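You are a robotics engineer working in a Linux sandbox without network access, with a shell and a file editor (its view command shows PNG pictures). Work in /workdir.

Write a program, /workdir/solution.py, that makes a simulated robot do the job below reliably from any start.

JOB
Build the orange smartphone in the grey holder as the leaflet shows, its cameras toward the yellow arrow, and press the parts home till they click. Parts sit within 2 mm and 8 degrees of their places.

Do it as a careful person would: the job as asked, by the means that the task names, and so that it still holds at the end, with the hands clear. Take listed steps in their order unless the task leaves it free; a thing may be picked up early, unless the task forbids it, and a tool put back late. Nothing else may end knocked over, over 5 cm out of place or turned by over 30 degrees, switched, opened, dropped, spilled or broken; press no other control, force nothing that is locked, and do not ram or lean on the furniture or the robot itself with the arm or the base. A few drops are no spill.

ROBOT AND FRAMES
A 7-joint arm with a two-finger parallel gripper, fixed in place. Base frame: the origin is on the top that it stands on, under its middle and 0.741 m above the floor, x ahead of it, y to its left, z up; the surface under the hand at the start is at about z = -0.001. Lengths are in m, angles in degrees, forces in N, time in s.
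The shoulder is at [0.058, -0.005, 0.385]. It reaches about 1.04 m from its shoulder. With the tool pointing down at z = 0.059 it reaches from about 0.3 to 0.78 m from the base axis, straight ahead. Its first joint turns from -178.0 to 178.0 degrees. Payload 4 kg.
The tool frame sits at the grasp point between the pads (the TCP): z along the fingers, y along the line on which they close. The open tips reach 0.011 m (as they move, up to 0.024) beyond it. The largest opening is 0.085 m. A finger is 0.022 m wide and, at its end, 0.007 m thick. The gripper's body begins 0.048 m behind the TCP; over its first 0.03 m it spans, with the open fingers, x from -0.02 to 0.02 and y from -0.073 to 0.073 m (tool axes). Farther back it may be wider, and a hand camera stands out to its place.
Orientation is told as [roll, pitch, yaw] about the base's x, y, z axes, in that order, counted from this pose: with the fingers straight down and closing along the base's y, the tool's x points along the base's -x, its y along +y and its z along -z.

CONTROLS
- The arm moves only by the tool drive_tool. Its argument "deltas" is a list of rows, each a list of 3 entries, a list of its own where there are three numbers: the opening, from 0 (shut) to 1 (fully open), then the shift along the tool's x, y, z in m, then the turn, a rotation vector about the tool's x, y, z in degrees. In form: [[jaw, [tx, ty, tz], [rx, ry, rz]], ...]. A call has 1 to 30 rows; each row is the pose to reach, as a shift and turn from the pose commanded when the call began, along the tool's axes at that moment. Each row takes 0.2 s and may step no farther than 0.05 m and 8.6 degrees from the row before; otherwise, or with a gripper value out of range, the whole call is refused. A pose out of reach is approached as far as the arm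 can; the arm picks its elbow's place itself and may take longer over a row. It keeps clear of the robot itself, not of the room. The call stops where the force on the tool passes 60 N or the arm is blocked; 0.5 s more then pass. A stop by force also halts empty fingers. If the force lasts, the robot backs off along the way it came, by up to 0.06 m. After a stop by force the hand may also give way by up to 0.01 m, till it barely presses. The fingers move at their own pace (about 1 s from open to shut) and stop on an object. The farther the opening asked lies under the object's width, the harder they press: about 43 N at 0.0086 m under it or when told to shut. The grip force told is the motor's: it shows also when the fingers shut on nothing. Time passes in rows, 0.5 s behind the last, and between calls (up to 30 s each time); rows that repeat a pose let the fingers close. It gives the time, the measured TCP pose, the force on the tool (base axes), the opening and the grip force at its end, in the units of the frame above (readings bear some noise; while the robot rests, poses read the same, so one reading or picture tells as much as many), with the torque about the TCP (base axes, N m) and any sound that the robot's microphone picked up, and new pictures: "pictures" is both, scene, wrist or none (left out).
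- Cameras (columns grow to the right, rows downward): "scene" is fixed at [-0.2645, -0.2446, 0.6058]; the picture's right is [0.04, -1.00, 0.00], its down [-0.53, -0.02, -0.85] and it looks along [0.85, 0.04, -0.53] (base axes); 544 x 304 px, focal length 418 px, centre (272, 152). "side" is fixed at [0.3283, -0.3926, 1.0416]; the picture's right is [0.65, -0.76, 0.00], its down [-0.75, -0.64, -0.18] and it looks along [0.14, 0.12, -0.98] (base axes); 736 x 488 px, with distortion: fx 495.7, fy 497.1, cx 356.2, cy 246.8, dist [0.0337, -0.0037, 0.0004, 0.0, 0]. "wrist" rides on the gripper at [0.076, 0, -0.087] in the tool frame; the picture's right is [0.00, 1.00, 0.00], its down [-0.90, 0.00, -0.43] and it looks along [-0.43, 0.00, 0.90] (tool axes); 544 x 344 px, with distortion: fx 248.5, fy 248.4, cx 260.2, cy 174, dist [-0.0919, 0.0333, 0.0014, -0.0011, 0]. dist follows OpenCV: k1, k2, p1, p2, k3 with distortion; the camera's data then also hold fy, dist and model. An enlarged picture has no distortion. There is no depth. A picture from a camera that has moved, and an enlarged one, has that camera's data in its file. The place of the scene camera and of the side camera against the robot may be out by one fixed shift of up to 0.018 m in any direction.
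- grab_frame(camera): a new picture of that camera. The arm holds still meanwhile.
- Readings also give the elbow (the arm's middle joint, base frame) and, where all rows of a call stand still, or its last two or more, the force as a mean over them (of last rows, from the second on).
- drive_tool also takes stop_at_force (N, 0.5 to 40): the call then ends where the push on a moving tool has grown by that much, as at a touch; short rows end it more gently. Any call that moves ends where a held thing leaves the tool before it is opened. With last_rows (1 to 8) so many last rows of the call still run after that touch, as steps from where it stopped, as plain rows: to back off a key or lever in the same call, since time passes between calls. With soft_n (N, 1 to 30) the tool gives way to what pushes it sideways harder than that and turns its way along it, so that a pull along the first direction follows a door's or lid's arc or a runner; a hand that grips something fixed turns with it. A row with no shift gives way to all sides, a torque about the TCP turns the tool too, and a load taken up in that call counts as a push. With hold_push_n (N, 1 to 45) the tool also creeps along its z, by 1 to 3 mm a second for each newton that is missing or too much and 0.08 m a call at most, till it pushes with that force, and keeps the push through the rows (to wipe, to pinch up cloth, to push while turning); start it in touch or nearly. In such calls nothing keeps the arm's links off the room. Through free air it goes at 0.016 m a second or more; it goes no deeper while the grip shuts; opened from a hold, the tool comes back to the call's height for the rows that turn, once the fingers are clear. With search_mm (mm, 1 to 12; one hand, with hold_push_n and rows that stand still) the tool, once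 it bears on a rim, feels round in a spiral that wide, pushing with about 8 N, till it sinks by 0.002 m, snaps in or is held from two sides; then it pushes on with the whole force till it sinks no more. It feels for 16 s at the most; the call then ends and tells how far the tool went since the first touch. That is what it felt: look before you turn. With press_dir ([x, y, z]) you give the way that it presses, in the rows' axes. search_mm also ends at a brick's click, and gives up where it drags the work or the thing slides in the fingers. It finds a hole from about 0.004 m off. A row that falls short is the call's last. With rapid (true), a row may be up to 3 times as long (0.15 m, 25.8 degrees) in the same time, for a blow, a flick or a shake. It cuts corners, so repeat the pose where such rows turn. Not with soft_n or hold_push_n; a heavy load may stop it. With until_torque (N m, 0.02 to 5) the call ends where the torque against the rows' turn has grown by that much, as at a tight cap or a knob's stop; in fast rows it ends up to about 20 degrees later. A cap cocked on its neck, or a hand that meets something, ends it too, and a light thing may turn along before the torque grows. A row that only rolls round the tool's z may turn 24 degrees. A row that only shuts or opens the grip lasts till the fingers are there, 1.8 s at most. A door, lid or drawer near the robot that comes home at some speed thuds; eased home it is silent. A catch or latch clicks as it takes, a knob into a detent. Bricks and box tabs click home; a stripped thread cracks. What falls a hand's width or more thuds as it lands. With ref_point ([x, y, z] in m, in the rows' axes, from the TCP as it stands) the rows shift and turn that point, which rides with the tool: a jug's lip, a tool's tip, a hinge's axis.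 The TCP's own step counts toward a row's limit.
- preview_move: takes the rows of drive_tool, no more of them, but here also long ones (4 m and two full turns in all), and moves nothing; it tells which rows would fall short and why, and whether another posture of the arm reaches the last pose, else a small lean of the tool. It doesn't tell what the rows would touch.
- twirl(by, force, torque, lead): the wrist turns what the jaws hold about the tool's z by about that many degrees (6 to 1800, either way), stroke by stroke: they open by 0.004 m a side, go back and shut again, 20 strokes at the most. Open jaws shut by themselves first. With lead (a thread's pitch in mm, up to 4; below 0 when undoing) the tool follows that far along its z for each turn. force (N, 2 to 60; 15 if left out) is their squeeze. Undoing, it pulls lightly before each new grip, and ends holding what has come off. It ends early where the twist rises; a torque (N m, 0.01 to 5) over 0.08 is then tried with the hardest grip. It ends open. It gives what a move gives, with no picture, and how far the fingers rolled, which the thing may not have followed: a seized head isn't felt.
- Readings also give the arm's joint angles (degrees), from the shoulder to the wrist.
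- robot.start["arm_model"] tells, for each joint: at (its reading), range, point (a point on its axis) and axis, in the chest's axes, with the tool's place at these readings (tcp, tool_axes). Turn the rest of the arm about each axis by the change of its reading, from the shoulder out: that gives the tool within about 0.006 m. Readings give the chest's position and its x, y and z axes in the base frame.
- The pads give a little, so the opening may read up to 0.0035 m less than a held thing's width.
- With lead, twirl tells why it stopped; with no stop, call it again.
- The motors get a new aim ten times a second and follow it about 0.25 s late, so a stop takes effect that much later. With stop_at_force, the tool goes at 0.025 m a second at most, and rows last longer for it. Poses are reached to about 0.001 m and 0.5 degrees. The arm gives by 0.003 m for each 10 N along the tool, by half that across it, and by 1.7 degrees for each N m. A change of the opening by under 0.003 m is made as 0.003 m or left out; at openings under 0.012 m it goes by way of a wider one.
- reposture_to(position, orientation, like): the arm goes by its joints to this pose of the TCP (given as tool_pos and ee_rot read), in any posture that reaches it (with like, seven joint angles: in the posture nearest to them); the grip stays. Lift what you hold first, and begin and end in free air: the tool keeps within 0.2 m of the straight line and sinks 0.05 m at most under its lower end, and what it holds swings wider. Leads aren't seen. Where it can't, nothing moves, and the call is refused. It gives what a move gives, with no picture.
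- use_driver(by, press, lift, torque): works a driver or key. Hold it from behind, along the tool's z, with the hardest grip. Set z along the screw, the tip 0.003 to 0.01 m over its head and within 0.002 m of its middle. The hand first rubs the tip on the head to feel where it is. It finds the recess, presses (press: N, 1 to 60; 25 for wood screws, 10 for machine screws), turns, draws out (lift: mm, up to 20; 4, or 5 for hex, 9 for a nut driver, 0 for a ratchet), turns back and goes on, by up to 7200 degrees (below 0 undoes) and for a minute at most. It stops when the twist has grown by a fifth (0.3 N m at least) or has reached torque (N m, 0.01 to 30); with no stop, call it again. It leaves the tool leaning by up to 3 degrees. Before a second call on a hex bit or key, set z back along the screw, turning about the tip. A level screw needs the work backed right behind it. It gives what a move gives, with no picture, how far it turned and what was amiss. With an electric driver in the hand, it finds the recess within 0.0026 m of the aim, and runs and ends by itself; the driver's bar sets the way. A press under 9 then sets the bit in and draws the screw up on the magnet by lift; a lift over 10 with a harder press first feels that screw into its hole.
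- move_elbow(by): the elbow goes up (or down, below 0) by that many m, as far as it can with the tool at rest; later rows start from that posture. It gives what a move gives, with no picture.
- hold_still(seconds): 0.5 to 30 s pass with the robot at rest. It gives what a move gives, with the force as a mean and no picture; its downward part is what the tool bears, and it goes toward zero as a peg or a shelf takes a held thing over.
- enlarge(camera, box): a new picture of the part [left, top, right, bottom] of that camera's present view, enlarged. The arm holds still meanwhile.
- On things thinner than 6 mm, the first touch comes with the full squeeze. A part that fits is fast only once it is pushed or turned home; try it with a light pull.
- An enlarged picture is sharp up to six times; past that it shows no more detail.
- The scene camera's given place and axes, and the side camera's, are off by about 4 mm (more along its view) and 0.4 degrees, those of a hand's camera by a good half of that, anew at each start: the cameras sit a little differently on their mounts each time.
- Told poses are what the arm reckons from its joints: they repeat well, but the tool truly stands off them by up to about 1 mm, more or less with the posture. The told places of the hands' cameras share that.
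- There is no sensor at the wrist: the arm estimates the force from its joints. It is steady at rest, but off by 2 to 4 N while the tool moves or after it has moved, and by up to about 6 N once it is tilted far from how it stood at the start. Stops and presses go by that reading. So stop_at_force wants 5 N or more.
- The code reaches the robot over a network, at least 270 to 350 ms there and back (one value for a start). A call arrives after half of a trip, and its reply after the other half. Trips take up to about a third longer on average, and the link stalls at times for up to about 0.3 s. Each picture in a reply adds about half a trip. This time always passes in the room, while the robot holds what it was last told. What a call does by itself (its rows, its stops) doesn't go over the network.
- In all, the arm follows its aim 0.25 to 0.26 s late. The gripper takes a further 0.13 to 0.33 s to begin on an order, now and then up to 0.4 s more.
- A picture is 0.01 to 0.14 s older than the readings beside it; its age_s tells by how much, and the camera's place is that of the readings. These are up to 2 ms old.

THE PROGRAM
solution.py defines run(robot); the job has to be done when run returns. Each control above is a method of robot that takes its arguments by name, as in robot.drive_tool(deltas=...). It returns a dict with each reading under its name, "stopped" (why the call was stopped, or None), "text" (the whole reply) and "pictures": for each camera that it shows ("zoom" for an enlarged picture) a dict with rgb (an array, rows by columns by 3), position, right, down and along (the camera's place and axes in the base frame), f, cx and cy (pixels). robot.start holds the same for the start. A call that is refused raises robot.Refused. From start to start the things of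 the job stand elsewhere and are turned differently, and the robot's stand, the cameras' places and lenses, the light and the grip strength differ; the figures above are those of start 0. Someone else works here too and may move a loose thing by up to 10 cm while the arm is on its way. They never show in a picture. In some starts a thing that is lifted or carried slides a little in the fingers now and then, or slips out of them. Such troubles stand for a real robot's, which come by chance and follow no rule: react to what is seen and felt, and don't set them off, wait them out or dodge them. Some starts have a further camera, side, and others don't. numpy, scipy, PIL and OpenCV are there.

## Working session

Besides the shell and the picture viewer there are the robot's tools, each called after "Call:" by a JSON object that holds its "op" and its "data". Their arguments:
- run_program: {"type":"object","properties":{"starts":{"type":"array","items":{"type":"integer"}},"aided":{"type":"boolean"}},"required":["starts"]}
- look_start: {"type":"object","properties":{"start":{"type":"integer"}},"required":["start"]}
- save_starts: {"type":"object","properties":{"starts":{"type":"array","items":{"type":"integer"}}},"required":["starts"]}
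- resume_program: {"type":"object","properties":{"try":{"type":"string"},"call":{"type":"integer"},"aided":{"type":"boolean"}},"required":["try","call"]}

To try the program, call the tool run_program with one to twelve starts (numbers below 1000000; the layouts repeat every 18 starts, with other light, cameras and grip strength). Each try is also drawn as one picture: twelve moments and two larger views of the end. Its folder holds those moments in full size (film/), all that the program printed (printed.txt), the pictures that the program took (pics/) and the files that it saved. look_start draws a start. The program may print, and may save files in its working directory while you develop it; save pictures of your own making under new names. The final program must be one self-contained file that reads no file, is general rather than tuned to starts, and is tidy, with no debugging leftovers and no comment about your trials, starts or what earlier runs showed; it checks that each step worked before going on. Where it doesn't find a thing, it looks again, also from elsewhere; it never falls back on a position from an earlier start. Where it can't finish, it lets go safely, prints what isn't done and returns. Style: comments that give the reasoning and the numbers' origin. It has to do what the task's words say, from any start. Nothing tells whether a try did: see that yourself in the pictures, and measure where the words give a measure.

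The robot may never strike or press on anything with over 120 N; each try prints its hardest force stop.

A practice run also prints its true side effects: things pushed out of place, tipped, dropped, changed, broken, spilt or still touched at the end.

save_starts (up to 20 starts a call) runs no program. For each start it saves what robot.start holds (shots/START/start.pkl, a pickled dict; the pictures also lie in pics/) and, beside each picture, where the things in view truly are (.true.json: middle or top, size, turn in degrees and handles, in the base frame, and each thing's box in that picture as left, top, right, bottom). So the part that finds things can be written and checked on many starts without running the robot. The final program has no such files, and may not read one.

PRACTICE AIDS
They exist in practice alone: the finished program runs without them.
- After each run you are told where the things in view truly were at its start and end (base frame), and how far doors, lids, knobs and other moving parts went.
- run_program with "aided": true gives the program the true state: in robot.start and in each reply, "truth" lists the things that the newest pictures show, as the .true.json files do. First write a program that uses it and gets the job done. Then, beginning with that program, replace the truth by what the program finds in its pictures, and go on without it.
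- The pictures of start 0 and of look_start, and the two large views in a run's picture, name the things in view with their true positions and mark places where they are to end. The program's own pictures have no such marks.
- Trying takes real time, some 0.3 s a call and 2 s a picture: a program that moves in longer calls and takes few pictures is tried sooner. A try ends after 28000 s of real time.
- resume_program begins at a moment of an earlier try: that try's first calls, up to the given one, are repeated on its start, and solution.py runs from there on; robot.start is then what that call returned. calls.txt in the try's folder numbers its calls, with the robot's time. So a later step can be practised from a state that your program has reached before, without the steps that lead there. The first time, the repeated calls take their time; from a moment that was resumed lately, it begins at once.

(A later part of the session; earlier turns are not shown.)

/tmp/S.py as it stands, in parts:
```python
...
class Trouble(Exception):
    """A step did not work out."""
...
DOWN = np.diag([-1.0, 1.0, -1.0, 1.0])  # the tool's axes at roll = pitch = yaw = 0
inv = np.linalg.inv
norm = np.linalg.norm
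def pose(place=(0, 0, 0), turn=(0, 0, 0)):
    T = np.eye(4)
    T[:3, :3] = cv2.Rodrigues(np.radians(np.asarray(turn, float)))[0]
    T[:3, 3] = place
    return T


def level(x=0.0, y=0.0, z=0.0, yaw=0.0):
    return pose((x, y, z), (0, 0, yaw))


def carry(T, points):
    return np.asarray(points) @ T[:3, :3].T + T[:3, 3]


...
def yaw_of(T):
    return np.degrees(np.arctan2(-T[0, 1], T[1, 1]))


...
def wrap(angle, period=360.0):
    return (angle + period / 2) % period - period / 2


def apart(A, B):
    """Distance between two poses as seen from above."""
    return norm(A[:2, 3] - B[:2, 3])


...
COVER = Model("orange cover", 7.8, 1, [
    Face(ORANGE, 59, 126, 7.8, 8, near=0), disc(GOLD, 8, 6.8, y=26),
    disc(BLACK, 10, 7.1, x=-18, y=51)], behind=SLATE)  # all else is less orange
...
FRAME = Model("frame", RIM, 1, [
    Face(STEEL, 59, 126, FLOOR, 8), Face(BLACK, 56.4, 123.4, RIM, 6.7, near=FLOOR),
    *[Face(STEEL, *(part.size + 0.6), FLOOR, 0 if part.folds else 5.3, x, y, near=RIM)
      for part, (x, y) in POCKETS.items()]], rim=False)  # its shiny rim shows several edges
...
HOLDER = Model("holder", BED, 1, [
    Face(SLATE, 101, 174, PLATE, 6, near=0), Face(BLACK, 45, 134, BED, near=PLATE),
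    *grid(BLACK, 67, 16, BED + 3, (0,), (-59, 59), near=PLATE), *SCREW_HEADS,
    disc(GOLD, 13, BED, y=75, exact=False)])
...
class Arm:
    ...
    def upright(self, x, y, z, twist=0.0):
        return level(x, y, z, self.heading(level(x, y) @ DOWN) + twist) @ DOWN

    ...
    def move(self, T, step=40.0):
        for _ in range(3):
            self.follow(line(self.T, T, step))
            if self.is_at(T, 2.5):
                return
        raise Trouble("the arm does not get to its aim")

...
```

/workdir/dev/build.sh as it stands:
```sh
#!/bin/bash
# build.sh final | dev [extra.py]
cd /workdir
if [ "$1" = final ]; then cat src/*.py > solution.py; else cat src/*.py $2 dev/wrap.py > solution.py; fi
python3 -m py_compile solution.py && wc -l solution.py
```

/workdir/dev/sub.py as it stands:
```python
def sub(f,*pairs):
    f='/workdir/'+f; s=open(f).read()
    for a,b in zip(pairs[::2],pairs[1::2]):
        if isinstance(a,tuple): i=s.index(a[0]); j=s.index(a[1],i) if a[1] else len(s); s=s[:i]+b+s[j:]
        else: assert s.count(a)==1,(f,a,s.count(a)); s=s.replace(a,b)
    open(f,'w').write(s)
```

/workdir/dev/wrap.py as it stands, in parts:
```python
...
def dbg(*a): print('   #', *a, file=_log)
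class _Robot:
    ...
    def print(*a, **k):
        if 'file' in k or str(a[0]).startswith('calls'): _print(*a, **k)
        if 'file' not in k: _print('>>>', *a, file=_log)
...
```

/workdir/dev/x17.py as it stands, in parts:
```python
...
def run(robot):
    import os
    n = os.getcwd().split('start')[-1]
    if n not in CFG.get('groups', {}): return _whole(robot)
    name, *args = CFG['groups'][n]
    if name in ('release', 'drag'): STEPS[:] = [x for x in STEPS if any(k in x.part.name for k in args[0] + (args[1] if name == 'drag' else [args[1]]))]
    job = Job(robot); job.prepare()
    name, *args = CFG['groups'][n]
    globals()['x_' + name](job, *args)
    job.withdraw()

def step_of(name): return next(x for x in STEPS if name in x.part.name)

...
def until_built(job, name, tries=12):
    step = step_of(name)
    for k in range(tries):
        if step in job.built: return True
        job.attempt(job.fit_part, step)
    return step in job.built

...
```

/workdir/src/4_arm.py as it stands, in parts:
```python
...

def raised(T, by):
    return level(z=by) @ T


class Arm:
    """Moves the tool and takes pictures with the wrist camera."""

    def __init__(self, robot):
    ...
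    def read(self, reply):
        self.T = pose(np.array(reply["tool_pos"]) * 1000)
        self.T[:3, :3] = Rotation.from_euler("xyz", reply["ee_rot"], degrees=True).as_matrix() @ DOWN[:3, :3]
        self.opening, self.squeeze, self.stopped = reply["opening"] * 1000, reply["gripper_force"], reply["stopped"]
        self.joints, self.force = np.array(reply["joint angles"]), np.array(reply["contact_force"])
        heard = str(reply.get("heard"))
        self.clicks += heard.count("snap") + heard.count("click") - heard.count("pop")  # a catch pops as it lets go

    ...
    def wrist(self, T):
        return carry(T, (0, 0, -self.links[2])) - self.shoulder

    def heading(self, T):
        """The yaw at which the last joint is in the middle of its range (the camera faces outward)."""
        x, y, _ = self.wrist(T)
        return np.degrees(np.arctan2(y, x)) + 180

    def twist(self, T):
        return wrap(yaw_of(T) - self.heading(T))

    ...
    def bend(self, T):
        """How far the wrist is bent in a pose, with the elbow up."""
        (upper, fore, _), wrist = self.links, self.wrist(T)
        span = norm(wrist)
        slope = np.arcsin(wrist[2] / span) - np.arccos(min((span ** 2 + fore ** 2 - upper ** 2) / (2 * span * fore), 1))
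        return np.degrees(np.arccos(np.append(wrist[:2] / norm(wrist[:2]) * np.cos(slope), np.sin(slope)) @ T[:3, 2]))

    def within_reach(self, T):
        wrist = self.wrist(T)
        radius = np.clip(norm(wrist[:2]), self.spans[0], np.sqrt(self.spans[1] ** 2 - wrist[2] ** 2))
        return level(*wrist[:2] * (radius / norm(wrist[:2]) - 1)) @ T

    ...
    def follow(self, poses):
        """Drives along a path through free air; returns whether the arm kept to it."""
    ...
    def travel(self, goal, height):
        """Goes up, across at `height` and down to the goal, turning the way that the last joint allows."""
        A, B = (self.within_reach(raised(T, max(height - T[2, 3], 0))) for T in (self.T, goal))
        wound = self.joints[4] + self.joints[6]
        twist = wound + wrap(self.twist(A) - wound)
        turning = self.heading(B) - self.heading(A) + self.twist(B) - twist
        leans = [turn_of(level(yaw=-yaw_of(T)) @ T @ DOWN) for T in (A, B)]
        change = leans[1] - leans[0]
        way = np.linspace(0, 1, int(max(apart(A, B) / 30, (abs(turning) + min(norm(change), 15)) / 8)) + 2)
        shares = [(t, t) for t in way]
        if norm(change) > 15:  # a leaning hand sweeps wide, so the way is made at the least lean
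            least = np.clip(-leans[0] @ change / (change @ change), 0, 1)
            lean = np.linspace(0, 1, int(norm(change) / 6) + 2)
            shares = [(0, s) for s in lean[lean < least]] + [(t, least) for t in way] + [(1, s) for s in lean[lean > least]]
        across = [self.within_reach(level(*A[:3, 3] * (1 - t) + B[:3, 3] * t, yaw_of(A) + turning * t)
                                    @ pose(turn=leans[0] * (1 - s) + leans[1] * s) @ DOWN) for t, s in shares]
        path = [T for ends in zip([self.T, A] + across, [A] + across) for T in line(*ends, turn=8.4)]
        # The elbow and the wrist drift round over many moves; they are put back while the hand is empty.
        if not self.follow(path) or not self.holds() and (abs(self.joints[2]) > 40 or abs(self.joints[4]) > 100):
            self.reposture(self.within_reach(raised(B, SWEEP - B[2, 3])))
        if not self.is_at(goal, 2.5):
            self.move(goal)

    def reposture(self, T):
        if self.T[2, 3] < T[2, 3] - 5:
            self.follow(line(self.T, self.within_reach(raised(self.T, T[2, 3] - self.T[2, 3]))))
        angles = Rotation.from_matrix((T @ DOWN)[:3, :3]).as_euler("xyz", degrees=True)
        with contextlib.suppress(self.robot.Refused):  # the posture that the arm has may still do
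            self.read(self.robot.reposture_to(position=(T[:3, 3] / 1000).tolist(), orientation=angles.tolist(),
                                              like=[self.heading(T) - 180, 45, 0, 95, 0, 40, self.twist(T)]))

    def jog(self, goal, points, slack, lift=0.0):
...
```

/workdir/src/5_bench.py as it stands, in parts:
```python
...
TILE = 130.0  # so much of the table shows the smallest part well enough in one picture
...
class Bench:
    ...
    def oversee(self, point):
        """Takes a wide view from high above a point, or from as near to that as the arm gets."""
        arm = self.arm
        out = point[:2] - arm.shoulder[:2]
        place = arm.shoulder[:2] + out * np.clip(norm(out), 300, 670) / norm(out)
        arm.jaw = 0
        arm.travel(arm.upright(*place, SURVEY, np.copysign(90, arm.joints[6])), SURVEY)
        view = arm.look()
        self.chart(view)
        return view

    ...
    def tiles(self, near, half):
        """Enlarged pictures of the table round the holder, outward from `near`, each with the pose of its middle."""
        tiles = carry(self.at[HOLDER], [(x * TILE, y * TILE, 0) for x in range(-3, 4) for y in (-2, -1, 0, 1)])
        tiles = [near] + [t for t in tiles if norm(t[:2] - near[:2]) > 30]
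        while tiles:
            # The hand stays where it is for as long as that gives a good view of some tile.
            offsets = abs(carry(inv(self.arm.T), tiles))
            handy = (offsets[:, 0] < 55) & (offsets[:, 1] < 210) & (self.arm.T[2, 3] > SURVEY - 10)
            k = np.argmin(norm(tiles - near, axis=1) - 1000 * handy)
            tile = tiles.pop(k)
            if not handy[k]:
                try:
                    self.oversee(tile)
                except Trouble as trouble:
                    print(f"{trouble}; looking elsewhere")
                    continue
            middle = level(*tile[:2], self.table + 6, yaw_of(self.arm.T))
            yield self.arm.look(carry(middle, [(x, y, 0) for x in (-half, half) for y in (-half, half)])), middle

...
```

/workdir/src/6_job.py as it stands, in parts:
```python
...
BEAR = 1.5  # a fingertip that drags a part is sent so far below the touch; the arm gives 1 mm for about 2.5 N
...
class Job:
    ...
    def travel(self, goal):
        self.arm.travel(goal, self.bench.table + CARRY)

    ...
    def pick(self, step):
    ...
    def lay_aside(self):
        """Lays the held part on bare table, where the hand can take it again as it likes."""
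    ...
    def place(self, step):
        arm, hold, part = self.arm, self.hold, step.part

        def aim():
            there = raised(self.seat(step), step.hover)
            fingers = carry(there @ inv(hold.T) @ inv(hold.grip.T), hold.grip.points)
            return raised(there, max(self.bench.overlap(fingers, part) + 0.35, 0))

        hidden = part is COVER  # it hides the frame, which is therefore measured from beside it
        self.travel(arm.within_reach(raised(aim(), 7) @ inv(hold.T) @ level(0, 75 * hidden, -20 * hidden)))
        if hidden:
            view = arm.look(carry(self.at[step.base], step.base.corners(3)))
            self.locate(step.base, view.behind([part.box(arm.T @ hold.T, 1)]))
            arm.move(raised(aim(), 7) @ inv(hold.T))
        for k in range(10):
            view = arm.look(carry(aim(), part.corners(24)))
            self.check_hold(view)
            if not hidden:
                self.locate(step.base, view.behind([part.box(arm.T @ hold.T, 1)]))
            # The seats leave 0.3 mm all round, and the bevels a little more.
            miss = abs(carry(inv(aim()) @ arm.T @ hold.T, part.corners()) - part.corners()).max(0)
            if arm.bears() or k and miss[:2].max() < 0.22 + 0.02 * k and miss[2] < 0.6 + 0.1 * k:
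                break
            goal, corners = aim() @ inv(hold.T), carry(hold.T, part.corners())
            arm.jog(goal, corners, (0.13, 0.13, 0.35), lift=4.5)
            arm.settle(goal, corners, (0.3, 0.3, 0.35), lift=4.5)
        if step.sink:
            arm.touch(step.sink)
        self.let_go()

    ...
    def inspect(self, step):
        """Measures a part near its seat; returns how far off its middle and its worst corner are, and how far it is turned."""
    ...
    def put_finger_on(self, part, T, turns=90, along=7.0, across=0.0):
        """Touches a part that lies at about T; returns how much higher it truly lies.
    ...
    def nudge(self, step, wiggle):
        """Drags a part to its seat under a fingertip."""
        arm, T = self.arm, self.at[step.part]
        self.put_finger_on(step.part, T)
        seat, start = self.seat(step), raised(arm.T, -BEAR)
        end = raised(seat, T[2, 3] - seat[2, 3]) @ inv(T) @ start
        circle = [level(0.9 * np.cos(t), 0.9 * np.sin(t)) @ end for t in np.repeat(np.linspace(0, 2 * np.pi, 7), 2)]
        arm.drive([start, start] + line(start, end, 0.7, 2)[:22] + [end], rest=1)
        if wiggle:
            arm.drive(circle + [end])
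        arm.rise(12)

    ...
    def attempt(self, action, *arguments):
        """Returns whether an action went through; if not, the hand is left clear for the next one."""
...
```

View /tmp/m.png

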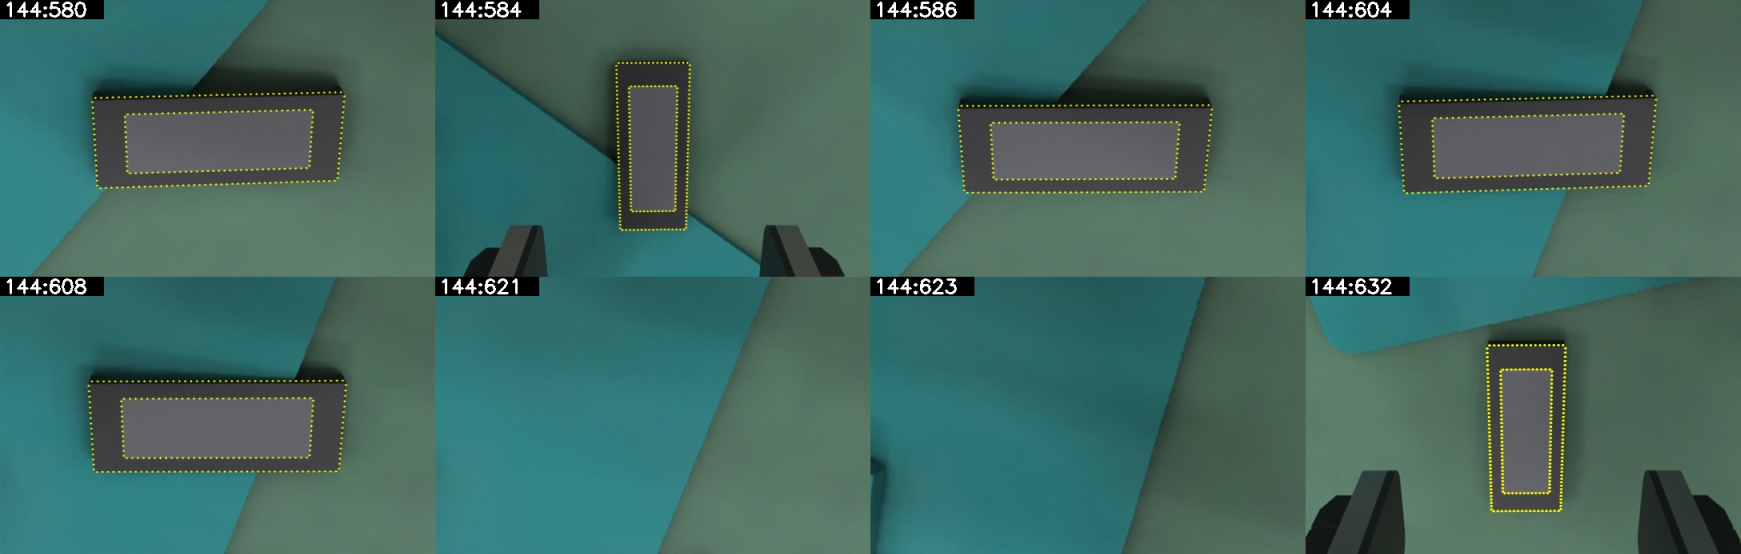

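```bash
cd /workdir && python3 - <<'E'
exec(open('dev/sub.py').read())
sub('src/4_arm.py',
'''def raised(T, by):
    return level(z=by) @ T
''','''def raised(T, by):
    return level(z=by) @ T


def swung(T, pivot, turn):
    return pose(pivot, turn) @ pose(-pivot) @ T
''',
'''        turning = self.heading(B) - self.heading(A) + self.twist(B) - twist
''','''        swing = self.heading(B) - self.heading(A)
        turning = swing + self.twist(B) - twist
        arc = swing * (abs(swing) > 70)  # so long a straight way would lead too close to the arm's column
        shift = (swung(B, self.shoulder, (0, 0, -arc)) - A)[:3, 3]
''',
'''        across = [self.within_reach(level(*A[:3, 3] * (1 - t) + B[:3, 3] * t, yaw_of(A) + turning * t)
                                    @ pose(turn=leans[0] * (1 - s) + leans[1] * s) @ DOWN) for t, s in shares]
''','''        across = [self.within_reach(swung(level(*A[:3, 3] + shift * t, yaw_of(A) + (turning - arc) * t), self.shoulder,
                                          (0, 0, arc * t)) @ pose(turn=leans[0] + change * s) @ DOWN) for t, s in shares]
''',
'''    def reposture(self, T):
''','''    def reposture(self, T):
        """Takes up the usual posture at T. A wrist that has turned over is put back by way of a nearly straight one."""
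''',
'''        angles = Rotation.from_matrix((T @ DOWN)[:3, :3]).as_euler("xyz", degrees=True)
        with contextlib.suppress(self.robot.Refused):  # the posture that the arm has may still do
            self.read(self.robot.reposture_to(position=(T[:3, 3] / 1000).tolist(), orientation=angles.tolist(),
                                              like=[self.heading(T) - 180, 45, 0, 95, 0, 40, self.twist(T)]))
''','''        pivot, axis = self.shoulder + self.wrist(T), level(yaw=self.heading(T))[:3, 1]
        for way in [T], [swung(T, pivot, axis * lean) for lean in np.linspace(self.bend(T) - 8, 0, 14)]:
            angles = Rotation.from_matrix((way[0] @ DOWN)[:3, :3]).as_euler("xyz", degrees=True)
            with contextlib.suppress(self.robot.Refused):  # the posture that the arm has may still do
                self.read(self.robot.reposture_to(position=(way[0][:3, 3] / 1000).tolist(), orientation=angles.tolist(),
                                                  like=[self.heading(T) - 180, 45, 0, 95, 0, 40, self.twist(T)]))
                self.follow(way[1:])
                return
''')
sub('src/5_bench.py',
'''        out = point[:2] - arm.shoulder[:2]
''','''        out = np.maximum(point[:2] - arm.shoulder[:2], (1, -np.inf))  # the hand does not go behind the shoulder
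''',
'''        tiles = [near] + [t for t in tiles if norm(t[:2] - near[:2]) > 30]
''','''        tiles = [near] + [t for t in tiles if norm(t[:2] - near[:2]) > 30 and norm(t[:2]) > TILE and t[0] > -TILE / 2]
''')
sub('src/6_job.py',
'''        self.put_finger_on(step.part, T)
        seat, start = self.seat(step), raised(arm.T, -BEAR)
''','''        # The cover is too long to turn with a finger on its middle; it is taken by the end that is farther off.
        ends = [level(y=y * (step.part is COVER)) for y in (-45, 45)]
        misses = [apart(T @ end, seat @ end) for end in ends]
        self.put_finger_on(step.part, T @ ends[np.argmax(misses)] if max(misses) > 1.5 * apart(T, seat) else T)
        start = raised(arm.T, -BEAR)
''',
'''        arm, T = self.arm, self.at[step.part]
        # The cover is''','''        arm, T, seat = self.arm, self.at[step.part], self.seat(step)
        # The cover is''')
E
python3 - <<'E'
import glob,re,pickle,numpy as np
for d in sorted(glob.glob('/workdir/runs/086*')):
    st=pickle.load(open(sorted(glob.glob(d+'/state/[0-9]*.pkl'))[-1],'rb')); H=st['at']['holder']; hy=np.degrees(np.arctan2(-H[0,1],H[1,1]))
    L=open(d+'/log.txt').read(); a,b=L.split('====== orange cover',1)
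    g=lambda s,n:np.array([eval(x) for x in re.findall(r'fit locate %s \[\d+\] (\[[^]]*\])'%n,s)])
    F,G,C=g(a,'frame'),g(b,'frame'),g(b,'orange cover')
    P=(F[:,:2]-H[:2,3])@H[:2,:2]
    print(d[-3:],'yaw-holder mean %.2f sd %.2f range %.1f..%.1f'%((F[:,3]-hy).mean(),F[:,3].std(),F[:,3].min()-hy,F[:,3].max()-hy),'last %.2f'%(F[-1,3]-hy),'side',(G[:,3]-hy).round(2),'cover %.2f'%(C[0,3]-hy),'xy',P.mean(0).round(1),np.ptp(P,axis=0).round(1),re.findall(r'inspect \d+ orange cover (.*)',b)[0])
E
```

```text
133 yaw-holder mean 0.10 sd 0.20 range -0.3..0.6 last -0.23 side [-0.58 -0.35] cover -0.15 xy [0.3 1.1] [1.8 1.5] [0.13, 0.39, 1.4, -0.65, 0.0]
134 yaw-holder mean -0.01 sd 0.13 range -0.3..0.3 last -0.15 side [-0.3] cover -0.09 xy [-0.4  0.9] [1.6 1.3] [-0.59, -0.3, 1.4, -0.12, 0.0]
135 yaw-holder mean 0.02 sd 0.13 range -0.4..0.4 last -0.01 side [-0.14] cover 0.06 xy [-1.   0.2] [1.9 1.6] [-0.38, -0.13, 1.4, 0.26, 0.0]
137 yaw-holder mean 0.12 sd 0.13 range -0.3..0.3 last -0.03 side [-0.07] cover 0.46 xy [-0.6 -0.5] [1.5 1.8] [-0.25, -1.15, 1.4, 0.0, 0.0]
138 yaw-holder mean 0.03 sd 0.09 range -0.2..0.4 last -0.16 side [-0.13] cover -0.05 xy [-0.3 -0.4] [1.9 1.8] [-0.32, 0.31, 1.4, -0.11, 0.0]
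139 yaw-holder mean -0.05 sd 0.10 range -0.4..0.3 last -0.07 side [-0.19] cover -0.57 xy [ 0.1 -0.6] [2. 2.] [0.72, -0.12, 1.4, -0.19, 0.0]
140 yaw-holder mean -0.04 sd 0.11 range -0.3..0.2 last -0.05 side [-0.01] cover -0.35 xy [ 0.6 -0.3] [1.4 1.8] [0.55, 0.58, 1.4, -0.04, 0.0]
141 yaw-holder mean -0.28 sd 0.20 range -1.0..0.1 last -0.16 side [-0.15] cover -0.32 xy [-0.6 -0.3] [2.2 1.7] [0.33, 0.23, 1.4, 0.13, 0.0]
143 yaw-holder mean -0.06 sd 0.15 range -0.7..0.3 last 0.08 side [-0.12] cover -0.27 xy [ 0.  -0.1] [1.9 1.8] [-0.55, 0.29, 1.4, 0.78, 0.0]
144 yaw-holder mean -0.08 sd 0.14 range -0.4..0.2 last 0.05 side [0.04] cover -0.19 xy [ 0.4 -0.6] [1.5 1.6] [-0.31, 0.34, 1.4, -0.09, 0.0]
145 yaw-holder mean -0.03 sd 0.14 range -0.7..0.3 last -0.07 side [-0.16 -0.24] cover -0.14 xy [-0.3 -0.4] [1.4 2.3] [0.1, 0.64, 1.4, -1.39, 0.0]
146 yaw-holder mean 0.05 sd 0.20 range -0.4..0.5 last -0.22 side [-0.18] cover -0.13 xy [-0.3  0.6] [1.3 1.5] [-0.03, -0.31, 1.4, 0.21, 0.0]
```

```bash
cd /workdir && python3 - <<'E'
exec(open('dev/sub.py').read())
sub('src/6_job.py',
'''            arm.move(raised(aim(), 7) @ inv(hold.T))
''','''            # The cover also has to pass the holder's corner blocks, so its turn is split between the two.
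            self.at[FRAME] = self.at[FRAME] @ level(yaw=yaw_of(inv(self.at[FRAME]) @ self.at[HOLDER]) / 2)
            arm.move(raised(aim(), 7) @ inv(hold.T))
''')
E
cat > dev/flip.txt <<'E'
for (x, y, tw, s), (gx, gy, gt, lean) in zip([(370, 0, 20, 1), (360, -100, -70, -1), (360, 80, 100, 1), (365, 0, -100, -1)], [(400, -50, 0, 0), (250, 80, -100, -12), (600, 100, 50, 0), (262, -150, 90, 0)]):
    T = arm.upright(x, y, 150, tw); arm.jaw = 0; arm.travel(T, 150)
    ang = Rotation.from_matrix((T @ DOWN)[:3, :3]).as_euler("xyz", degrees=True)
    try: arm.read(arm.robot.reposture_to(position=(T[:3, 3] / 1000).tolist(), orientation=ang.tolist(), like=[arm.heading(T) - 180 + 30 * s, 35, 35 * s, 120, 160 * s, -20, float(wrap(tw - 160 * s))]))
    except Exception as e: dbg('TEST refused flip')
    j0 = arm.joints.round(); n0 = _N[0]
    G = arm.within_reach(arm.upright(gx, gy, 150, gt) @ pose(turn=(0, lean, 0)))
    ok = job.attempt(arm.travel, G, 150)
    dbg('TEST flip', n0, _N[0], ok, j0, arm.joints.round())
for b in (85, -85, 89, -20, -89, 60):
    ok = job.attempt(bench.oversee, carry(level(yaw=b), (200, 0, 0))); dbg('TEST arc', b, _N[0], ok, arm.joints.round())
E
cat > dev/cov.txt <<'E'
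until_built(job, 'frame')
step = step_of('cover'); seat0 = step.seat; rng = np.random.default_rng()
def put(job=job, step=step):
    job.pick(step)
    if not job.hold.direct: job.lay_aside(); raise Trouble('aside')
    job.place(step)
for j in range(5):
    if os.path.exists('/workdir/STOP'): break
    step.seat = level(*rng.uniform(-.5, .5, 2)) @ seat0 @ level(yaw=(-1) ** j * rng.uniform(1.0, 2.0))
    for k in range(10):
        if job.attempt(put): break
    step.seat = seat0; out = []; n0 = _N[0]
    try:
        for k in range(5):
            m, c, _ = job.inspect(step); d = inv(job.seat(step)) @ job.at[step.part]; out.append('(%.1f,%.1f,%.1f|%.1f)' % (*d[:2, 3], yaw_of(d), c))
            if m < 0.8 and c < 1 or k == 4: break
            job.nudge(step, wiggle=k > 0 or m < .8)
    except Trouble as t: out.append(str(t)); job.attempt(lambda: 0)
    dbg('TEST cover', n0, *out)
    if arm.clicks: break
E
echo '{"tries":99,"real":1500,"calls":700,"groups":{"140":["code","flip.txt"],"123":["code","flip.txt"],"114":["code","cov.txt"],"141":["code","cov.txt"],"139":["code","cov.txt"],"135":["code","cov.txt"]}}' > dev/cfg.json; dev/build.sh dev dev/x17.py
```

```text
2247 solution.py
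```

Call:
{"op": "run_program", "data": {"starts": [140,123,114,141,139]}}

```text
start 140: the program ran to its end; ended at 469 s after 178 calls; force stops 0; side effects: none; picture: runs/087_start140/film.png
truly, at the start (base frame, m): small phone frame middle [0.363, 0.162, 0.006], turned -136.0 degrees; phone earpiece middle [0.509, 0.053, 0.005], turned -136.0 degrees; headphone jack middle [0.574, 0.116, 0.006], turned -136.0 degrees; sim reader middle [0.454, 0.174, 0.005], turned -136.0 degrees; memory card reader middle [0.487, 0.206, 0.005], turned -136.0 degrees; vibration motor middle [0.416, 0.213, 0.005], turned -136.0 degrees; phone loudspeaker middle [0.252, -0.123, 0.006], turned -136.0 degrees; rear camera middle [0.476, 0.021, 0.006], turned -136.0 degrees; front camera middle [0.543, 0.085, 0.006], turned -136.0 degrees; small main board middle [0.448, 0.077, 0.005], turned -136.0 degrees; large shield middle [0.498, 0.125, 0.005], turned -136.0 degrees; small shield middle [0.534, 0.16, 0.005], turned -136.0 degrees; charging port board middle [0.409, 0.276, 0.006], turned -136.0 degrees; small phone battery middle [0.195, -0.074, 0.006], turned -136.0 degrees; wide board bracket middle [0.162, 0.08, -0.005], turned -120.0 degrees; narrow antenna bracket middle [0.34, -0.247, 0.003], turned -136.0 degrees
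truly, at the end (base frame, m): small phone frame middle [0.363, 0.162, 0.006], turned -136.0 degrees; phone earpiece middle [0.509, 0.053, 0.005], turned -136.0 degrees; sim reader middle [0.454, 0.174, 0.005], turned -136.0 degrees; memory card reader middle [0.487, 0.206, 0.005], turned -136.0 degrees; phone loudspeaker middle [0.252, -0.123, 0.006], turned -136.0 degrees; rear camera middle [0.476, 0.021, 0.006], turned -136.0 degrees; small main board middle [0.448, 0.077, 0.005], turned -136.0 degrees; large shield middle [0.498, 0.125, 0.005], turned -136.0 degrees; small shield middle [0.534, 0.16, 0.005], turned -136.0 degrees; charging port board middle [0.409, 0.276, 0.006], turned -136.0 degrees; small phone battery middle [0.195, -0.074, 0.006], turned -136.0 degrees; wide board bracket middle [0.162, 0.08, -0.005], turned -120.0 degrees; narrow antenna bracket middle [0.34, -0.247, 0.003], turned -136.0 degrees; orange phone cover middle [0.255, -0.391, -0.003], turned 116.0 degrees; camera glass middle [0.292, -0.161, 0.005], turned -136.0 degrees; fingerprint sensor middle [0.256, -0.196, 0.005], turned -136.0 degrees
calls 178 real 290 cpu 51

start 123: the program ran to its end; ended at 531 s after 209 calls; force stops 0; side effects: none; picture: runs/087_start123/film.png
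truly, at the start (base frame, m): small phone frame middle [0.348, 0.265, 0.011], turned -116.0 degrees; phone earpiece middle [0.523, 0.213, 0.01], turned -116.0 degrees; headphone jack middle [0.563, 0.294, 0.011], turned -116.0 degrees; sim reader middle [0.43, 0.307, 0.01], turned -116.0 degrees; memory card reader middle [0.45, 0.349, 0.01], turned -116.0 degrees; vibration motor middle [0.381, 0.332, 0.01], turned -116.0 degrees; phone loudspeaker middle [0.271, -0.003, 0.011], turned -121.0 degrees; rear camera middle [0.503, 0.172, 0.011], turned -116.0 degrees; front camera middle [0.543, 0.254, 0.011], turned -116.0 degrees; small main board middle [0.457, 0.214, 0.01], turned -116.0 degrees; large shield middle [0.488, 0.277, 0.01], turned -116.0 degrees; small shield middle [0.51, 0.322, 0.01], turned -116.0 degrees; charging port board middle [0.353, 0.388, 0.011], turned -116.0 degrees; small phone battery middle [0.204, 0.03, 0.011], turned -121.0 degrees; wide board bracket middle [0.28, -0.215, 0.004], turned 92.0 degrees; narrow antenna bracket middle [0.388, -0.1, 0.008], turned -121.0 degrees
truly, at the end (base frame, m): small phone frame middle [0.348, 0.265, 0.011], turned -116.0 degrees; phone earpiece middle [0.523, 0.213, 0.01], turned -116.0 degrees; headphone jack middle [0.563, 0.294, 0.011], turned -116.0 degrees; sim reader middle [0.43, 0.307, 0.01], turned -116.0 degrees; memory card reader middle [0.45, 0.349, 0.01], turned -116.0 degrees; vibration motor middle [0.381, 0.332, 0.01], turned -116.0 degrees; phone loudspeaker middle [0.271, -0.003, 0.011], turned -121.0 degrees; rear camera middle [0.503, 0.172, 0.011], turned -116.0 degrees; small main board middle [0.457, 0.214, 0.01], turned -116.0 degrees; large shield middle [0.488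, 0.277, 0.01], turned -116.0 degrees; small shield middle [0.51, 0.322, 0.01], turned -116.0 degrees; charging port board middle [0.353, 0.388, 0.011], turned -116.0 degrees; small phone battery middle [0.204, 0.03, 0.011], turned -121.0 degrees; wide board bracket middle [0.28, -0.215, 0.004], turned 92.0 degrees; narrow antenna bracket middle [0.388, -0.1, 0.008], turned -121.0 degrees; orange phone cover middle [0.239, -0.222, 0.002], turned -136.0 degrees
calls 209 real 322 cpu 56

start 114: the program ran to its end; ended at 663 s after 349 calls; force stops 0; side effects: none; picture: runs/087_start114/film.png
truly, at the start (base frame, m): small phone frame middle [0.39, 0.209, 0.008], turned -122.0 degrees; phone earpiece middle [0.558, 0.138, 0.008], turned -122.0 degrees; headphone jack middle [0.606, 0.214, 0.008], turned -122.0 degrees; sim reader middle [0.476, 0.242, 0.008], turned -122.0 degrees; memory card reader middle [0.501, 0.281, 0.008], turned -122.0 degrees; vibration motor middle [0.43, 0.271, 0.008], turned -122.0 degrees; phone loudspeaker middle [0.302, -0.062, 0.008], turned -124.0 degrees; rear camera middle [0.533, 0.099, 0.009], turned -122.0 degrees; front camera middle [0.583, 0.177, 0.008], turned -122.0 degrees; small main board middle [0.492, 0.146, 0.007], turned -122.0 degrees; large shield middle [0.53, 0.205, 0.008], turned -122.0 degrees; small shield middle [0.557, 0.248, 0.008], turned -122.0 degrees; charging port board middle [0.408, 0.33, 0.008], turned -122.0 degrees; small phone battery middle [0.236, -0.026, 0.008], turned -124.0 degrees; wide board bracket middle [0.403, -0.065, 0.003], turned 4.0 degrees; narrow antenna bracket middle [0.414, -0.164, 0.005], turned -124.0 degrees
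truly, at the end (base frame, m): small phone frame middle [0.382, 0.035, 0.021], turned -124.0 degrees; phone earpiece middle [0.558, 0.138, 0.008], turned -122.0 degrees; headphone jack middle [0.606, 0.214, 0.008], turned -122.0 degrees; sim reader middle [0.476, 0.242, 0.008], turned -122.0 degrees; memory card reader middle [0.501, 0.281, 0.008], turned -122.0 degrees; vibration motor middle [0.43, 0.271, 0.008], turned -122.0 degrees; phone loudspeaker middle [0.302, -0.062, 0.008], turned -124.0 degrees; rear camera middle [0.533, 0.099, 0.009], turned -122.0 degrees; front camera middle [0.583, 0.177, 0.008], turned -122.0 degrees; small main board middle [0.492, 0.146, 0.007], turned -122.0 degrees; large shield middle [0.53, 0.205, 0.008], turned -122.0 degrees; small shield middle [0.557, 0.248, 0.008], turned -122.0 degrees; charging port board middle [0.408, 0.33, 0.008], turned -122.0 degrees; small phone battery middle [0.236, -0.026, 0.008], turned -124.0 degrees; wide board bracket middle [0.403, -0.065, 0.003], turned 4.0 degrees; narrow antenna bracket middle [0.414, -0.164, 0.005], turned -124.0 degrees
calls 349 real 429 cpu 58

start 141: the program ran to its end; ended at 703 s after 375 calls; force stops 0; side effects: none; picture: runs/087_start141/film.png
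truly, at the start (base frame, m): small phone frame middle [0.348, 0.265, 0.004], turned -116.0 degrees; phone earpiece middle [0.523, 0.213, 0.004], turned -116.0 degrees; headphone jack middle [0.563, 0.294, 0.004], turned -116.0 degrees; sim reader middle [0.43, 0.307, 0.004], turned -116.0 degrees; memory card reader middle [0.45, 0.349, 0.004], turned -116.0 degrees; vibration motor middle [0.381, 0.332, 0.004], turned -116.0 degrees; phone loudspeaker middle [0.271, -0.003, 0.004], turned -121.0 degrees; rear camera middle [0.503, 0.172, 0.005], turned -116.0 degrees; front camera middle [0.543, 0.254, 0.004], turned -116.0 degrees; small main board middle [0.457, 0.214, 0.004], turned -116.0 degrees; large shield middle [0.488, 0.277, 0.004], turned -116.0 degrees; small shield middle [0.51, 0.322, 0.004], turned -116.0 degrees; charging port board middle [0.353, 0.388, 0.004], turned -116.0 degrees; small phone battery middle [0.204, 0.03, 0.005], turned -121.0 degrees; wide board bracket middle [0.28, -0.215, -0.002], turned 92.0 degrees; narrow antenna bracket middle [0.388, -0.1, 0.001], turned -121.0 degrees
truly, at the end (base frame, m): 
calls 375 real 458 cpu 65

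start 139: the program ran to its end; ended at 584 s after 310 calls; force stops 0; side effects: none; picture: runs/087_start139/film.png
truly, at the start (base frame, m): small phone frame middle [0.378, 0.108, 0.006], turned -112.0 degrees; phone earpiece middle [0.556, 0.069, 0.005], turned -112.0 degrees; headphone jack middle [0.59, 0.152, 0.006], turned -112.0 degrees; sim reader middle [0.457, 0.156, 0.005], turned -112.0 degrees; memory card reader middle [0.474, 0.199, 0.005], turned -112.0 degrees; vibration motor middle [0.406, 0.176, 0.005], turned -112.0 degrees; phone loudspeaker middle [0.289, -0.111, 0.006], turned -125.0 degrees; rear camera middle [0.539, 0.026, 0.006], turned -112.0 degrees; front camera middle [0.573, 0.111, 0.006], turned -112.0 degrees; small main board middle [0.49, 0.065, 0.005], turned -112.0 degrees; large shield middle [0.516, 0.13, 0.005], turned -112.0 degrees; small shield middle [0.535, 0.176, 0.005], turned -112.0 degrees; charging port board middle [0.373, 0.23, 0.006], turned -112.0 degrees; small phone battery middle [0.224, -0.074, 0.006], turned -125.0 degrees; wide board bracket middle [0.301, -0.327, -0.005], turned 101.0 degrees; narrow antenna bracket middle [0.4, -0.214, 0.003], turned -125.0 degrees
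truly, at the end (base frame, m): small phone frame middle [0.374, -0.039, 0.019], turned -126.0 degrees; phone earpiece middle [0.556, 0.069, 0.005], turned -112.0 degrees; headphone jack middle [0.59, 0.152, 0.006], turned -112.0 degrees; sim reader middle [0.457, 0.156, 0.005], turned -112.0 degrees; memory card reader middle [0.474, 0.199, 0.005], turned -112.0 degrees; vibration motor middle [0.406, 0.176, 0.005], turned -112.0 degrees; phone loudspeaker middle [0.289, -0.111, 0.006], turned -125.0 degrees; rear camera middle [0.539, 0.026, 0.006], turned -112.0 degrees; front camera middle [0.573, 0.111, 0.006], turned -112.0 degrees; small main board middle [0.49, 0.065, 0.005], turned -112.0 degrees; large shield middle [0.516, 0.13, 0.005], turned -112.0 degrees; small shield middle [0.535, 0.176, 0.005], turned -112.0 degrees; charging port board middle [0.373, 0.23, 0.006], turned -112.0 degrees; small phone battery middle [0.224, -0.074, 0.006], turned -125.0 degrees; wide board bracket middle [0.301, -0.327, -0.005], turned 101.0 degrees; narrow antenna bracket middle [0.4, -0.214, 0.003], turned -125.0 degrees
calls 310 real 385 cpu 53
```

```bash
cd /workdir; grep -h "TEST\|RES survey\|>>>\|Error" runs/087*/log.txt | cut -c1-200; grep -c "REFUSED\|meet the robot" runs/087*/log.txt
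```

```text
   # RES survey 10 missing [] cpu 4
   # RES survey 145 missing [] cpu 50
   # TEST cover 214 (0.5,-0.3,1.3|2.0) (0.4,0.1,-0.2|0.6)
   # TEST cover 267 (0.1,-0.6,-1.3|1.6) (0.1,0.0,0.5|0.6)
   # TEST cover 303 (-0.2,-0.3,1.7|2.0) (0.2,-0.4,0.2|0.5)
   # TEST cover 338 (-0.3,-0.5,-0.7|1.1) (0.5,0.0,-0.2|0.8)
>>> calls 349 real 429 cpu 58
   # RES survey 13 missing [] cpu 4
   # RES survey 143 missing [] cpu 55
   # TEST flip 149 155 True [  19.   30.   26.  132.  148.  -24. -126.] [-29.  34. -27. 124.  33.  28. -32.]
   # TEST flip 157 163 True [ -36.   32.  -24.  130. -149.  -24.   79.] [  8.  26.   5. 142. -48.  19. -35.]
   # TEST flip 166 170 True [ 33.  30.  24. 132. 149. -24. -48.] [10. 48. -0. 83.  1. 49. 50.]
   # TEST flip 172 178 True [ -17.   31.  -23.  132. -149.  -23.   48.] [-36.  25.   1. 142.  -3.  13.  94.]
   # TEST arc 85 183 True [ 58.   8. -34. 119.   6.  54.  84.]
   # TEST arc -85 189 True [-119.    8.  -33.  119.    5.   54.   84.]
   # TEST arc 89 195 True [ 56.   9. -37. 119.   6.  54.  83.]
   # TEST arc -20 197 True [-13.   6.  17. 120.  -2.  54.  92.]
   # TEST arc -89 202 True [-118.    8.  -31.  119.    5.   54.   85.]
   # TEST arc 60 208 True [ 40.   9. -41. 119.   7.  54.  82.]
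>>> calls 209 real 322 cpu 56
   # RES survey 10 missing [] cpu 4
   # RES survey 96 missing [] cpu 45
   # TEST cover 153 (0.8,-0.3,1.3|2.3) (0.5,-0.0,0.0|0.5)
   # TEST cover 183 (0.6,0.3,-1.0|1.8) (-0.0,-0.1,-0.0|0.1)
   # TEST cover 220 (-0.0,0.2,1.5|1.7) (1.6,-0.5,-0.0|1.6) (-0.0,0.5,0.0|0.5)
   # TEST cover 268 (0.7,-0.5,-2.2|3.1) (0.4,-0.7,-0.6|1.0)
   # TEST cover 299 (0.1,0.1,1.5|1.8) (0.2,-0.1,-0.4|0.7)
>>> calls 310 real 385 cpu 53
   # RES survey 10 missing [] cpu 4
   # RES survey 118 missing [] cpu 50
   # TEST flip 120 124 True [  19.   30.   25.  132.  148.  -24. -127.] [-22.  32. -18. 125.  23.  26. -22.]
   # TEST flip 126 132 True [ -36.   32.  -24.  130. -148.  -24.   77.] [  7.  27.   2. 142. -46.  18. -37.]
   # TEST flip 135 139 True [ 33.  30.  24. 132. 149. -24. -48.] [10. 48. -1. 83.  1. 49. 49.]
   # TEST flip 141 147 True [ -18.   31.  -24.  131. -149.  -23.   48.] [-35.  25.   2. 142.  -4.  13.  94.]
   # TEST arc 85 152 True [ 58.   8. -35. 119.   6.  54.  84.]
   # TEST arc -85 158 True [-118.    8.  -32.  119.    5.   54.   84.]
   # TEST arc 89 164 True [ 56.   8. -38. 119.   6.  54.  83.]
   # TEST arc -20 166 True [-13.   6.  16. 120.  -2.  55.  93.]
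   # TEST arc -89 171 True [-119.    8.  -32.  119.    5.   55.   84.]
   # TEST arc 60 177 True [ 39.   9. -42. 119.   7.  54.  82.]
>>> calls 178 real 290 cpu 51
   # RES survey 22 missing [] cpu 6
   # RES survey 163 missing [] cpu 57
   # TEST cover 220 (0.9,0.0,0.9|1.9) (0.3,-0.3,-0.2|0.6)
   # TEST cover 253 (0.5,-1.4,-2.1|2.9) (0.2,-1.0,-1.6|2.0) (0.1,-0.9,0.1|0.9) (-0.5,-0.0,-0.0|0.5)
   # TEST cover 300 (0.0,-0.5,0.3|0.7)
   # TEST cover 326 (0.1,-0.1,-2.0|2.4) (-0.0,-0.4,0.0|0.5)
   # TEST cover 364 (0.1,-0.5,2.0|2.3) (0.0,0.3,-0.1|0.3)
>>> calls 375 real 458 cpu 65
runs/087_start114/log.txt:0
runs/087_start123/log.txt:3
runs/087_start139/log.txt:0
runs/087_start140/log.txt:2
runs/087_start141/log.txt:0
```

```bash
cd /workdir && python3 - <<'E'
exec(open('dev/sub.py').read())
sub('dev/x17.py',"if name in ('release', 'drag'):","if name in ('release',):")
E
rm -rf runs/087*/{state,pics,v}; rm -rf runs/086*/pics
echo '{"tries":16,"real":2900,"calls":1600,"groups":{"142":["drag",["frame"],["small","glass","memory","sensor","earpiece","large","front"],[[62,66,-70],null]],"130":["drag",["frame"],["small","glass","memory","sensor","earpiece","large","front"],[null]]}}' > dev/cfg.json; dev/build.sh dev dev/x17.py; python3 -c "print([n%18 for n in (76,1009,1032,1001,147,148,149,150,151,152)])"
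```

```text
2247 solution.py
[4, 1, 6, 11, 3, 4, 5, 6, 7, 8]
```

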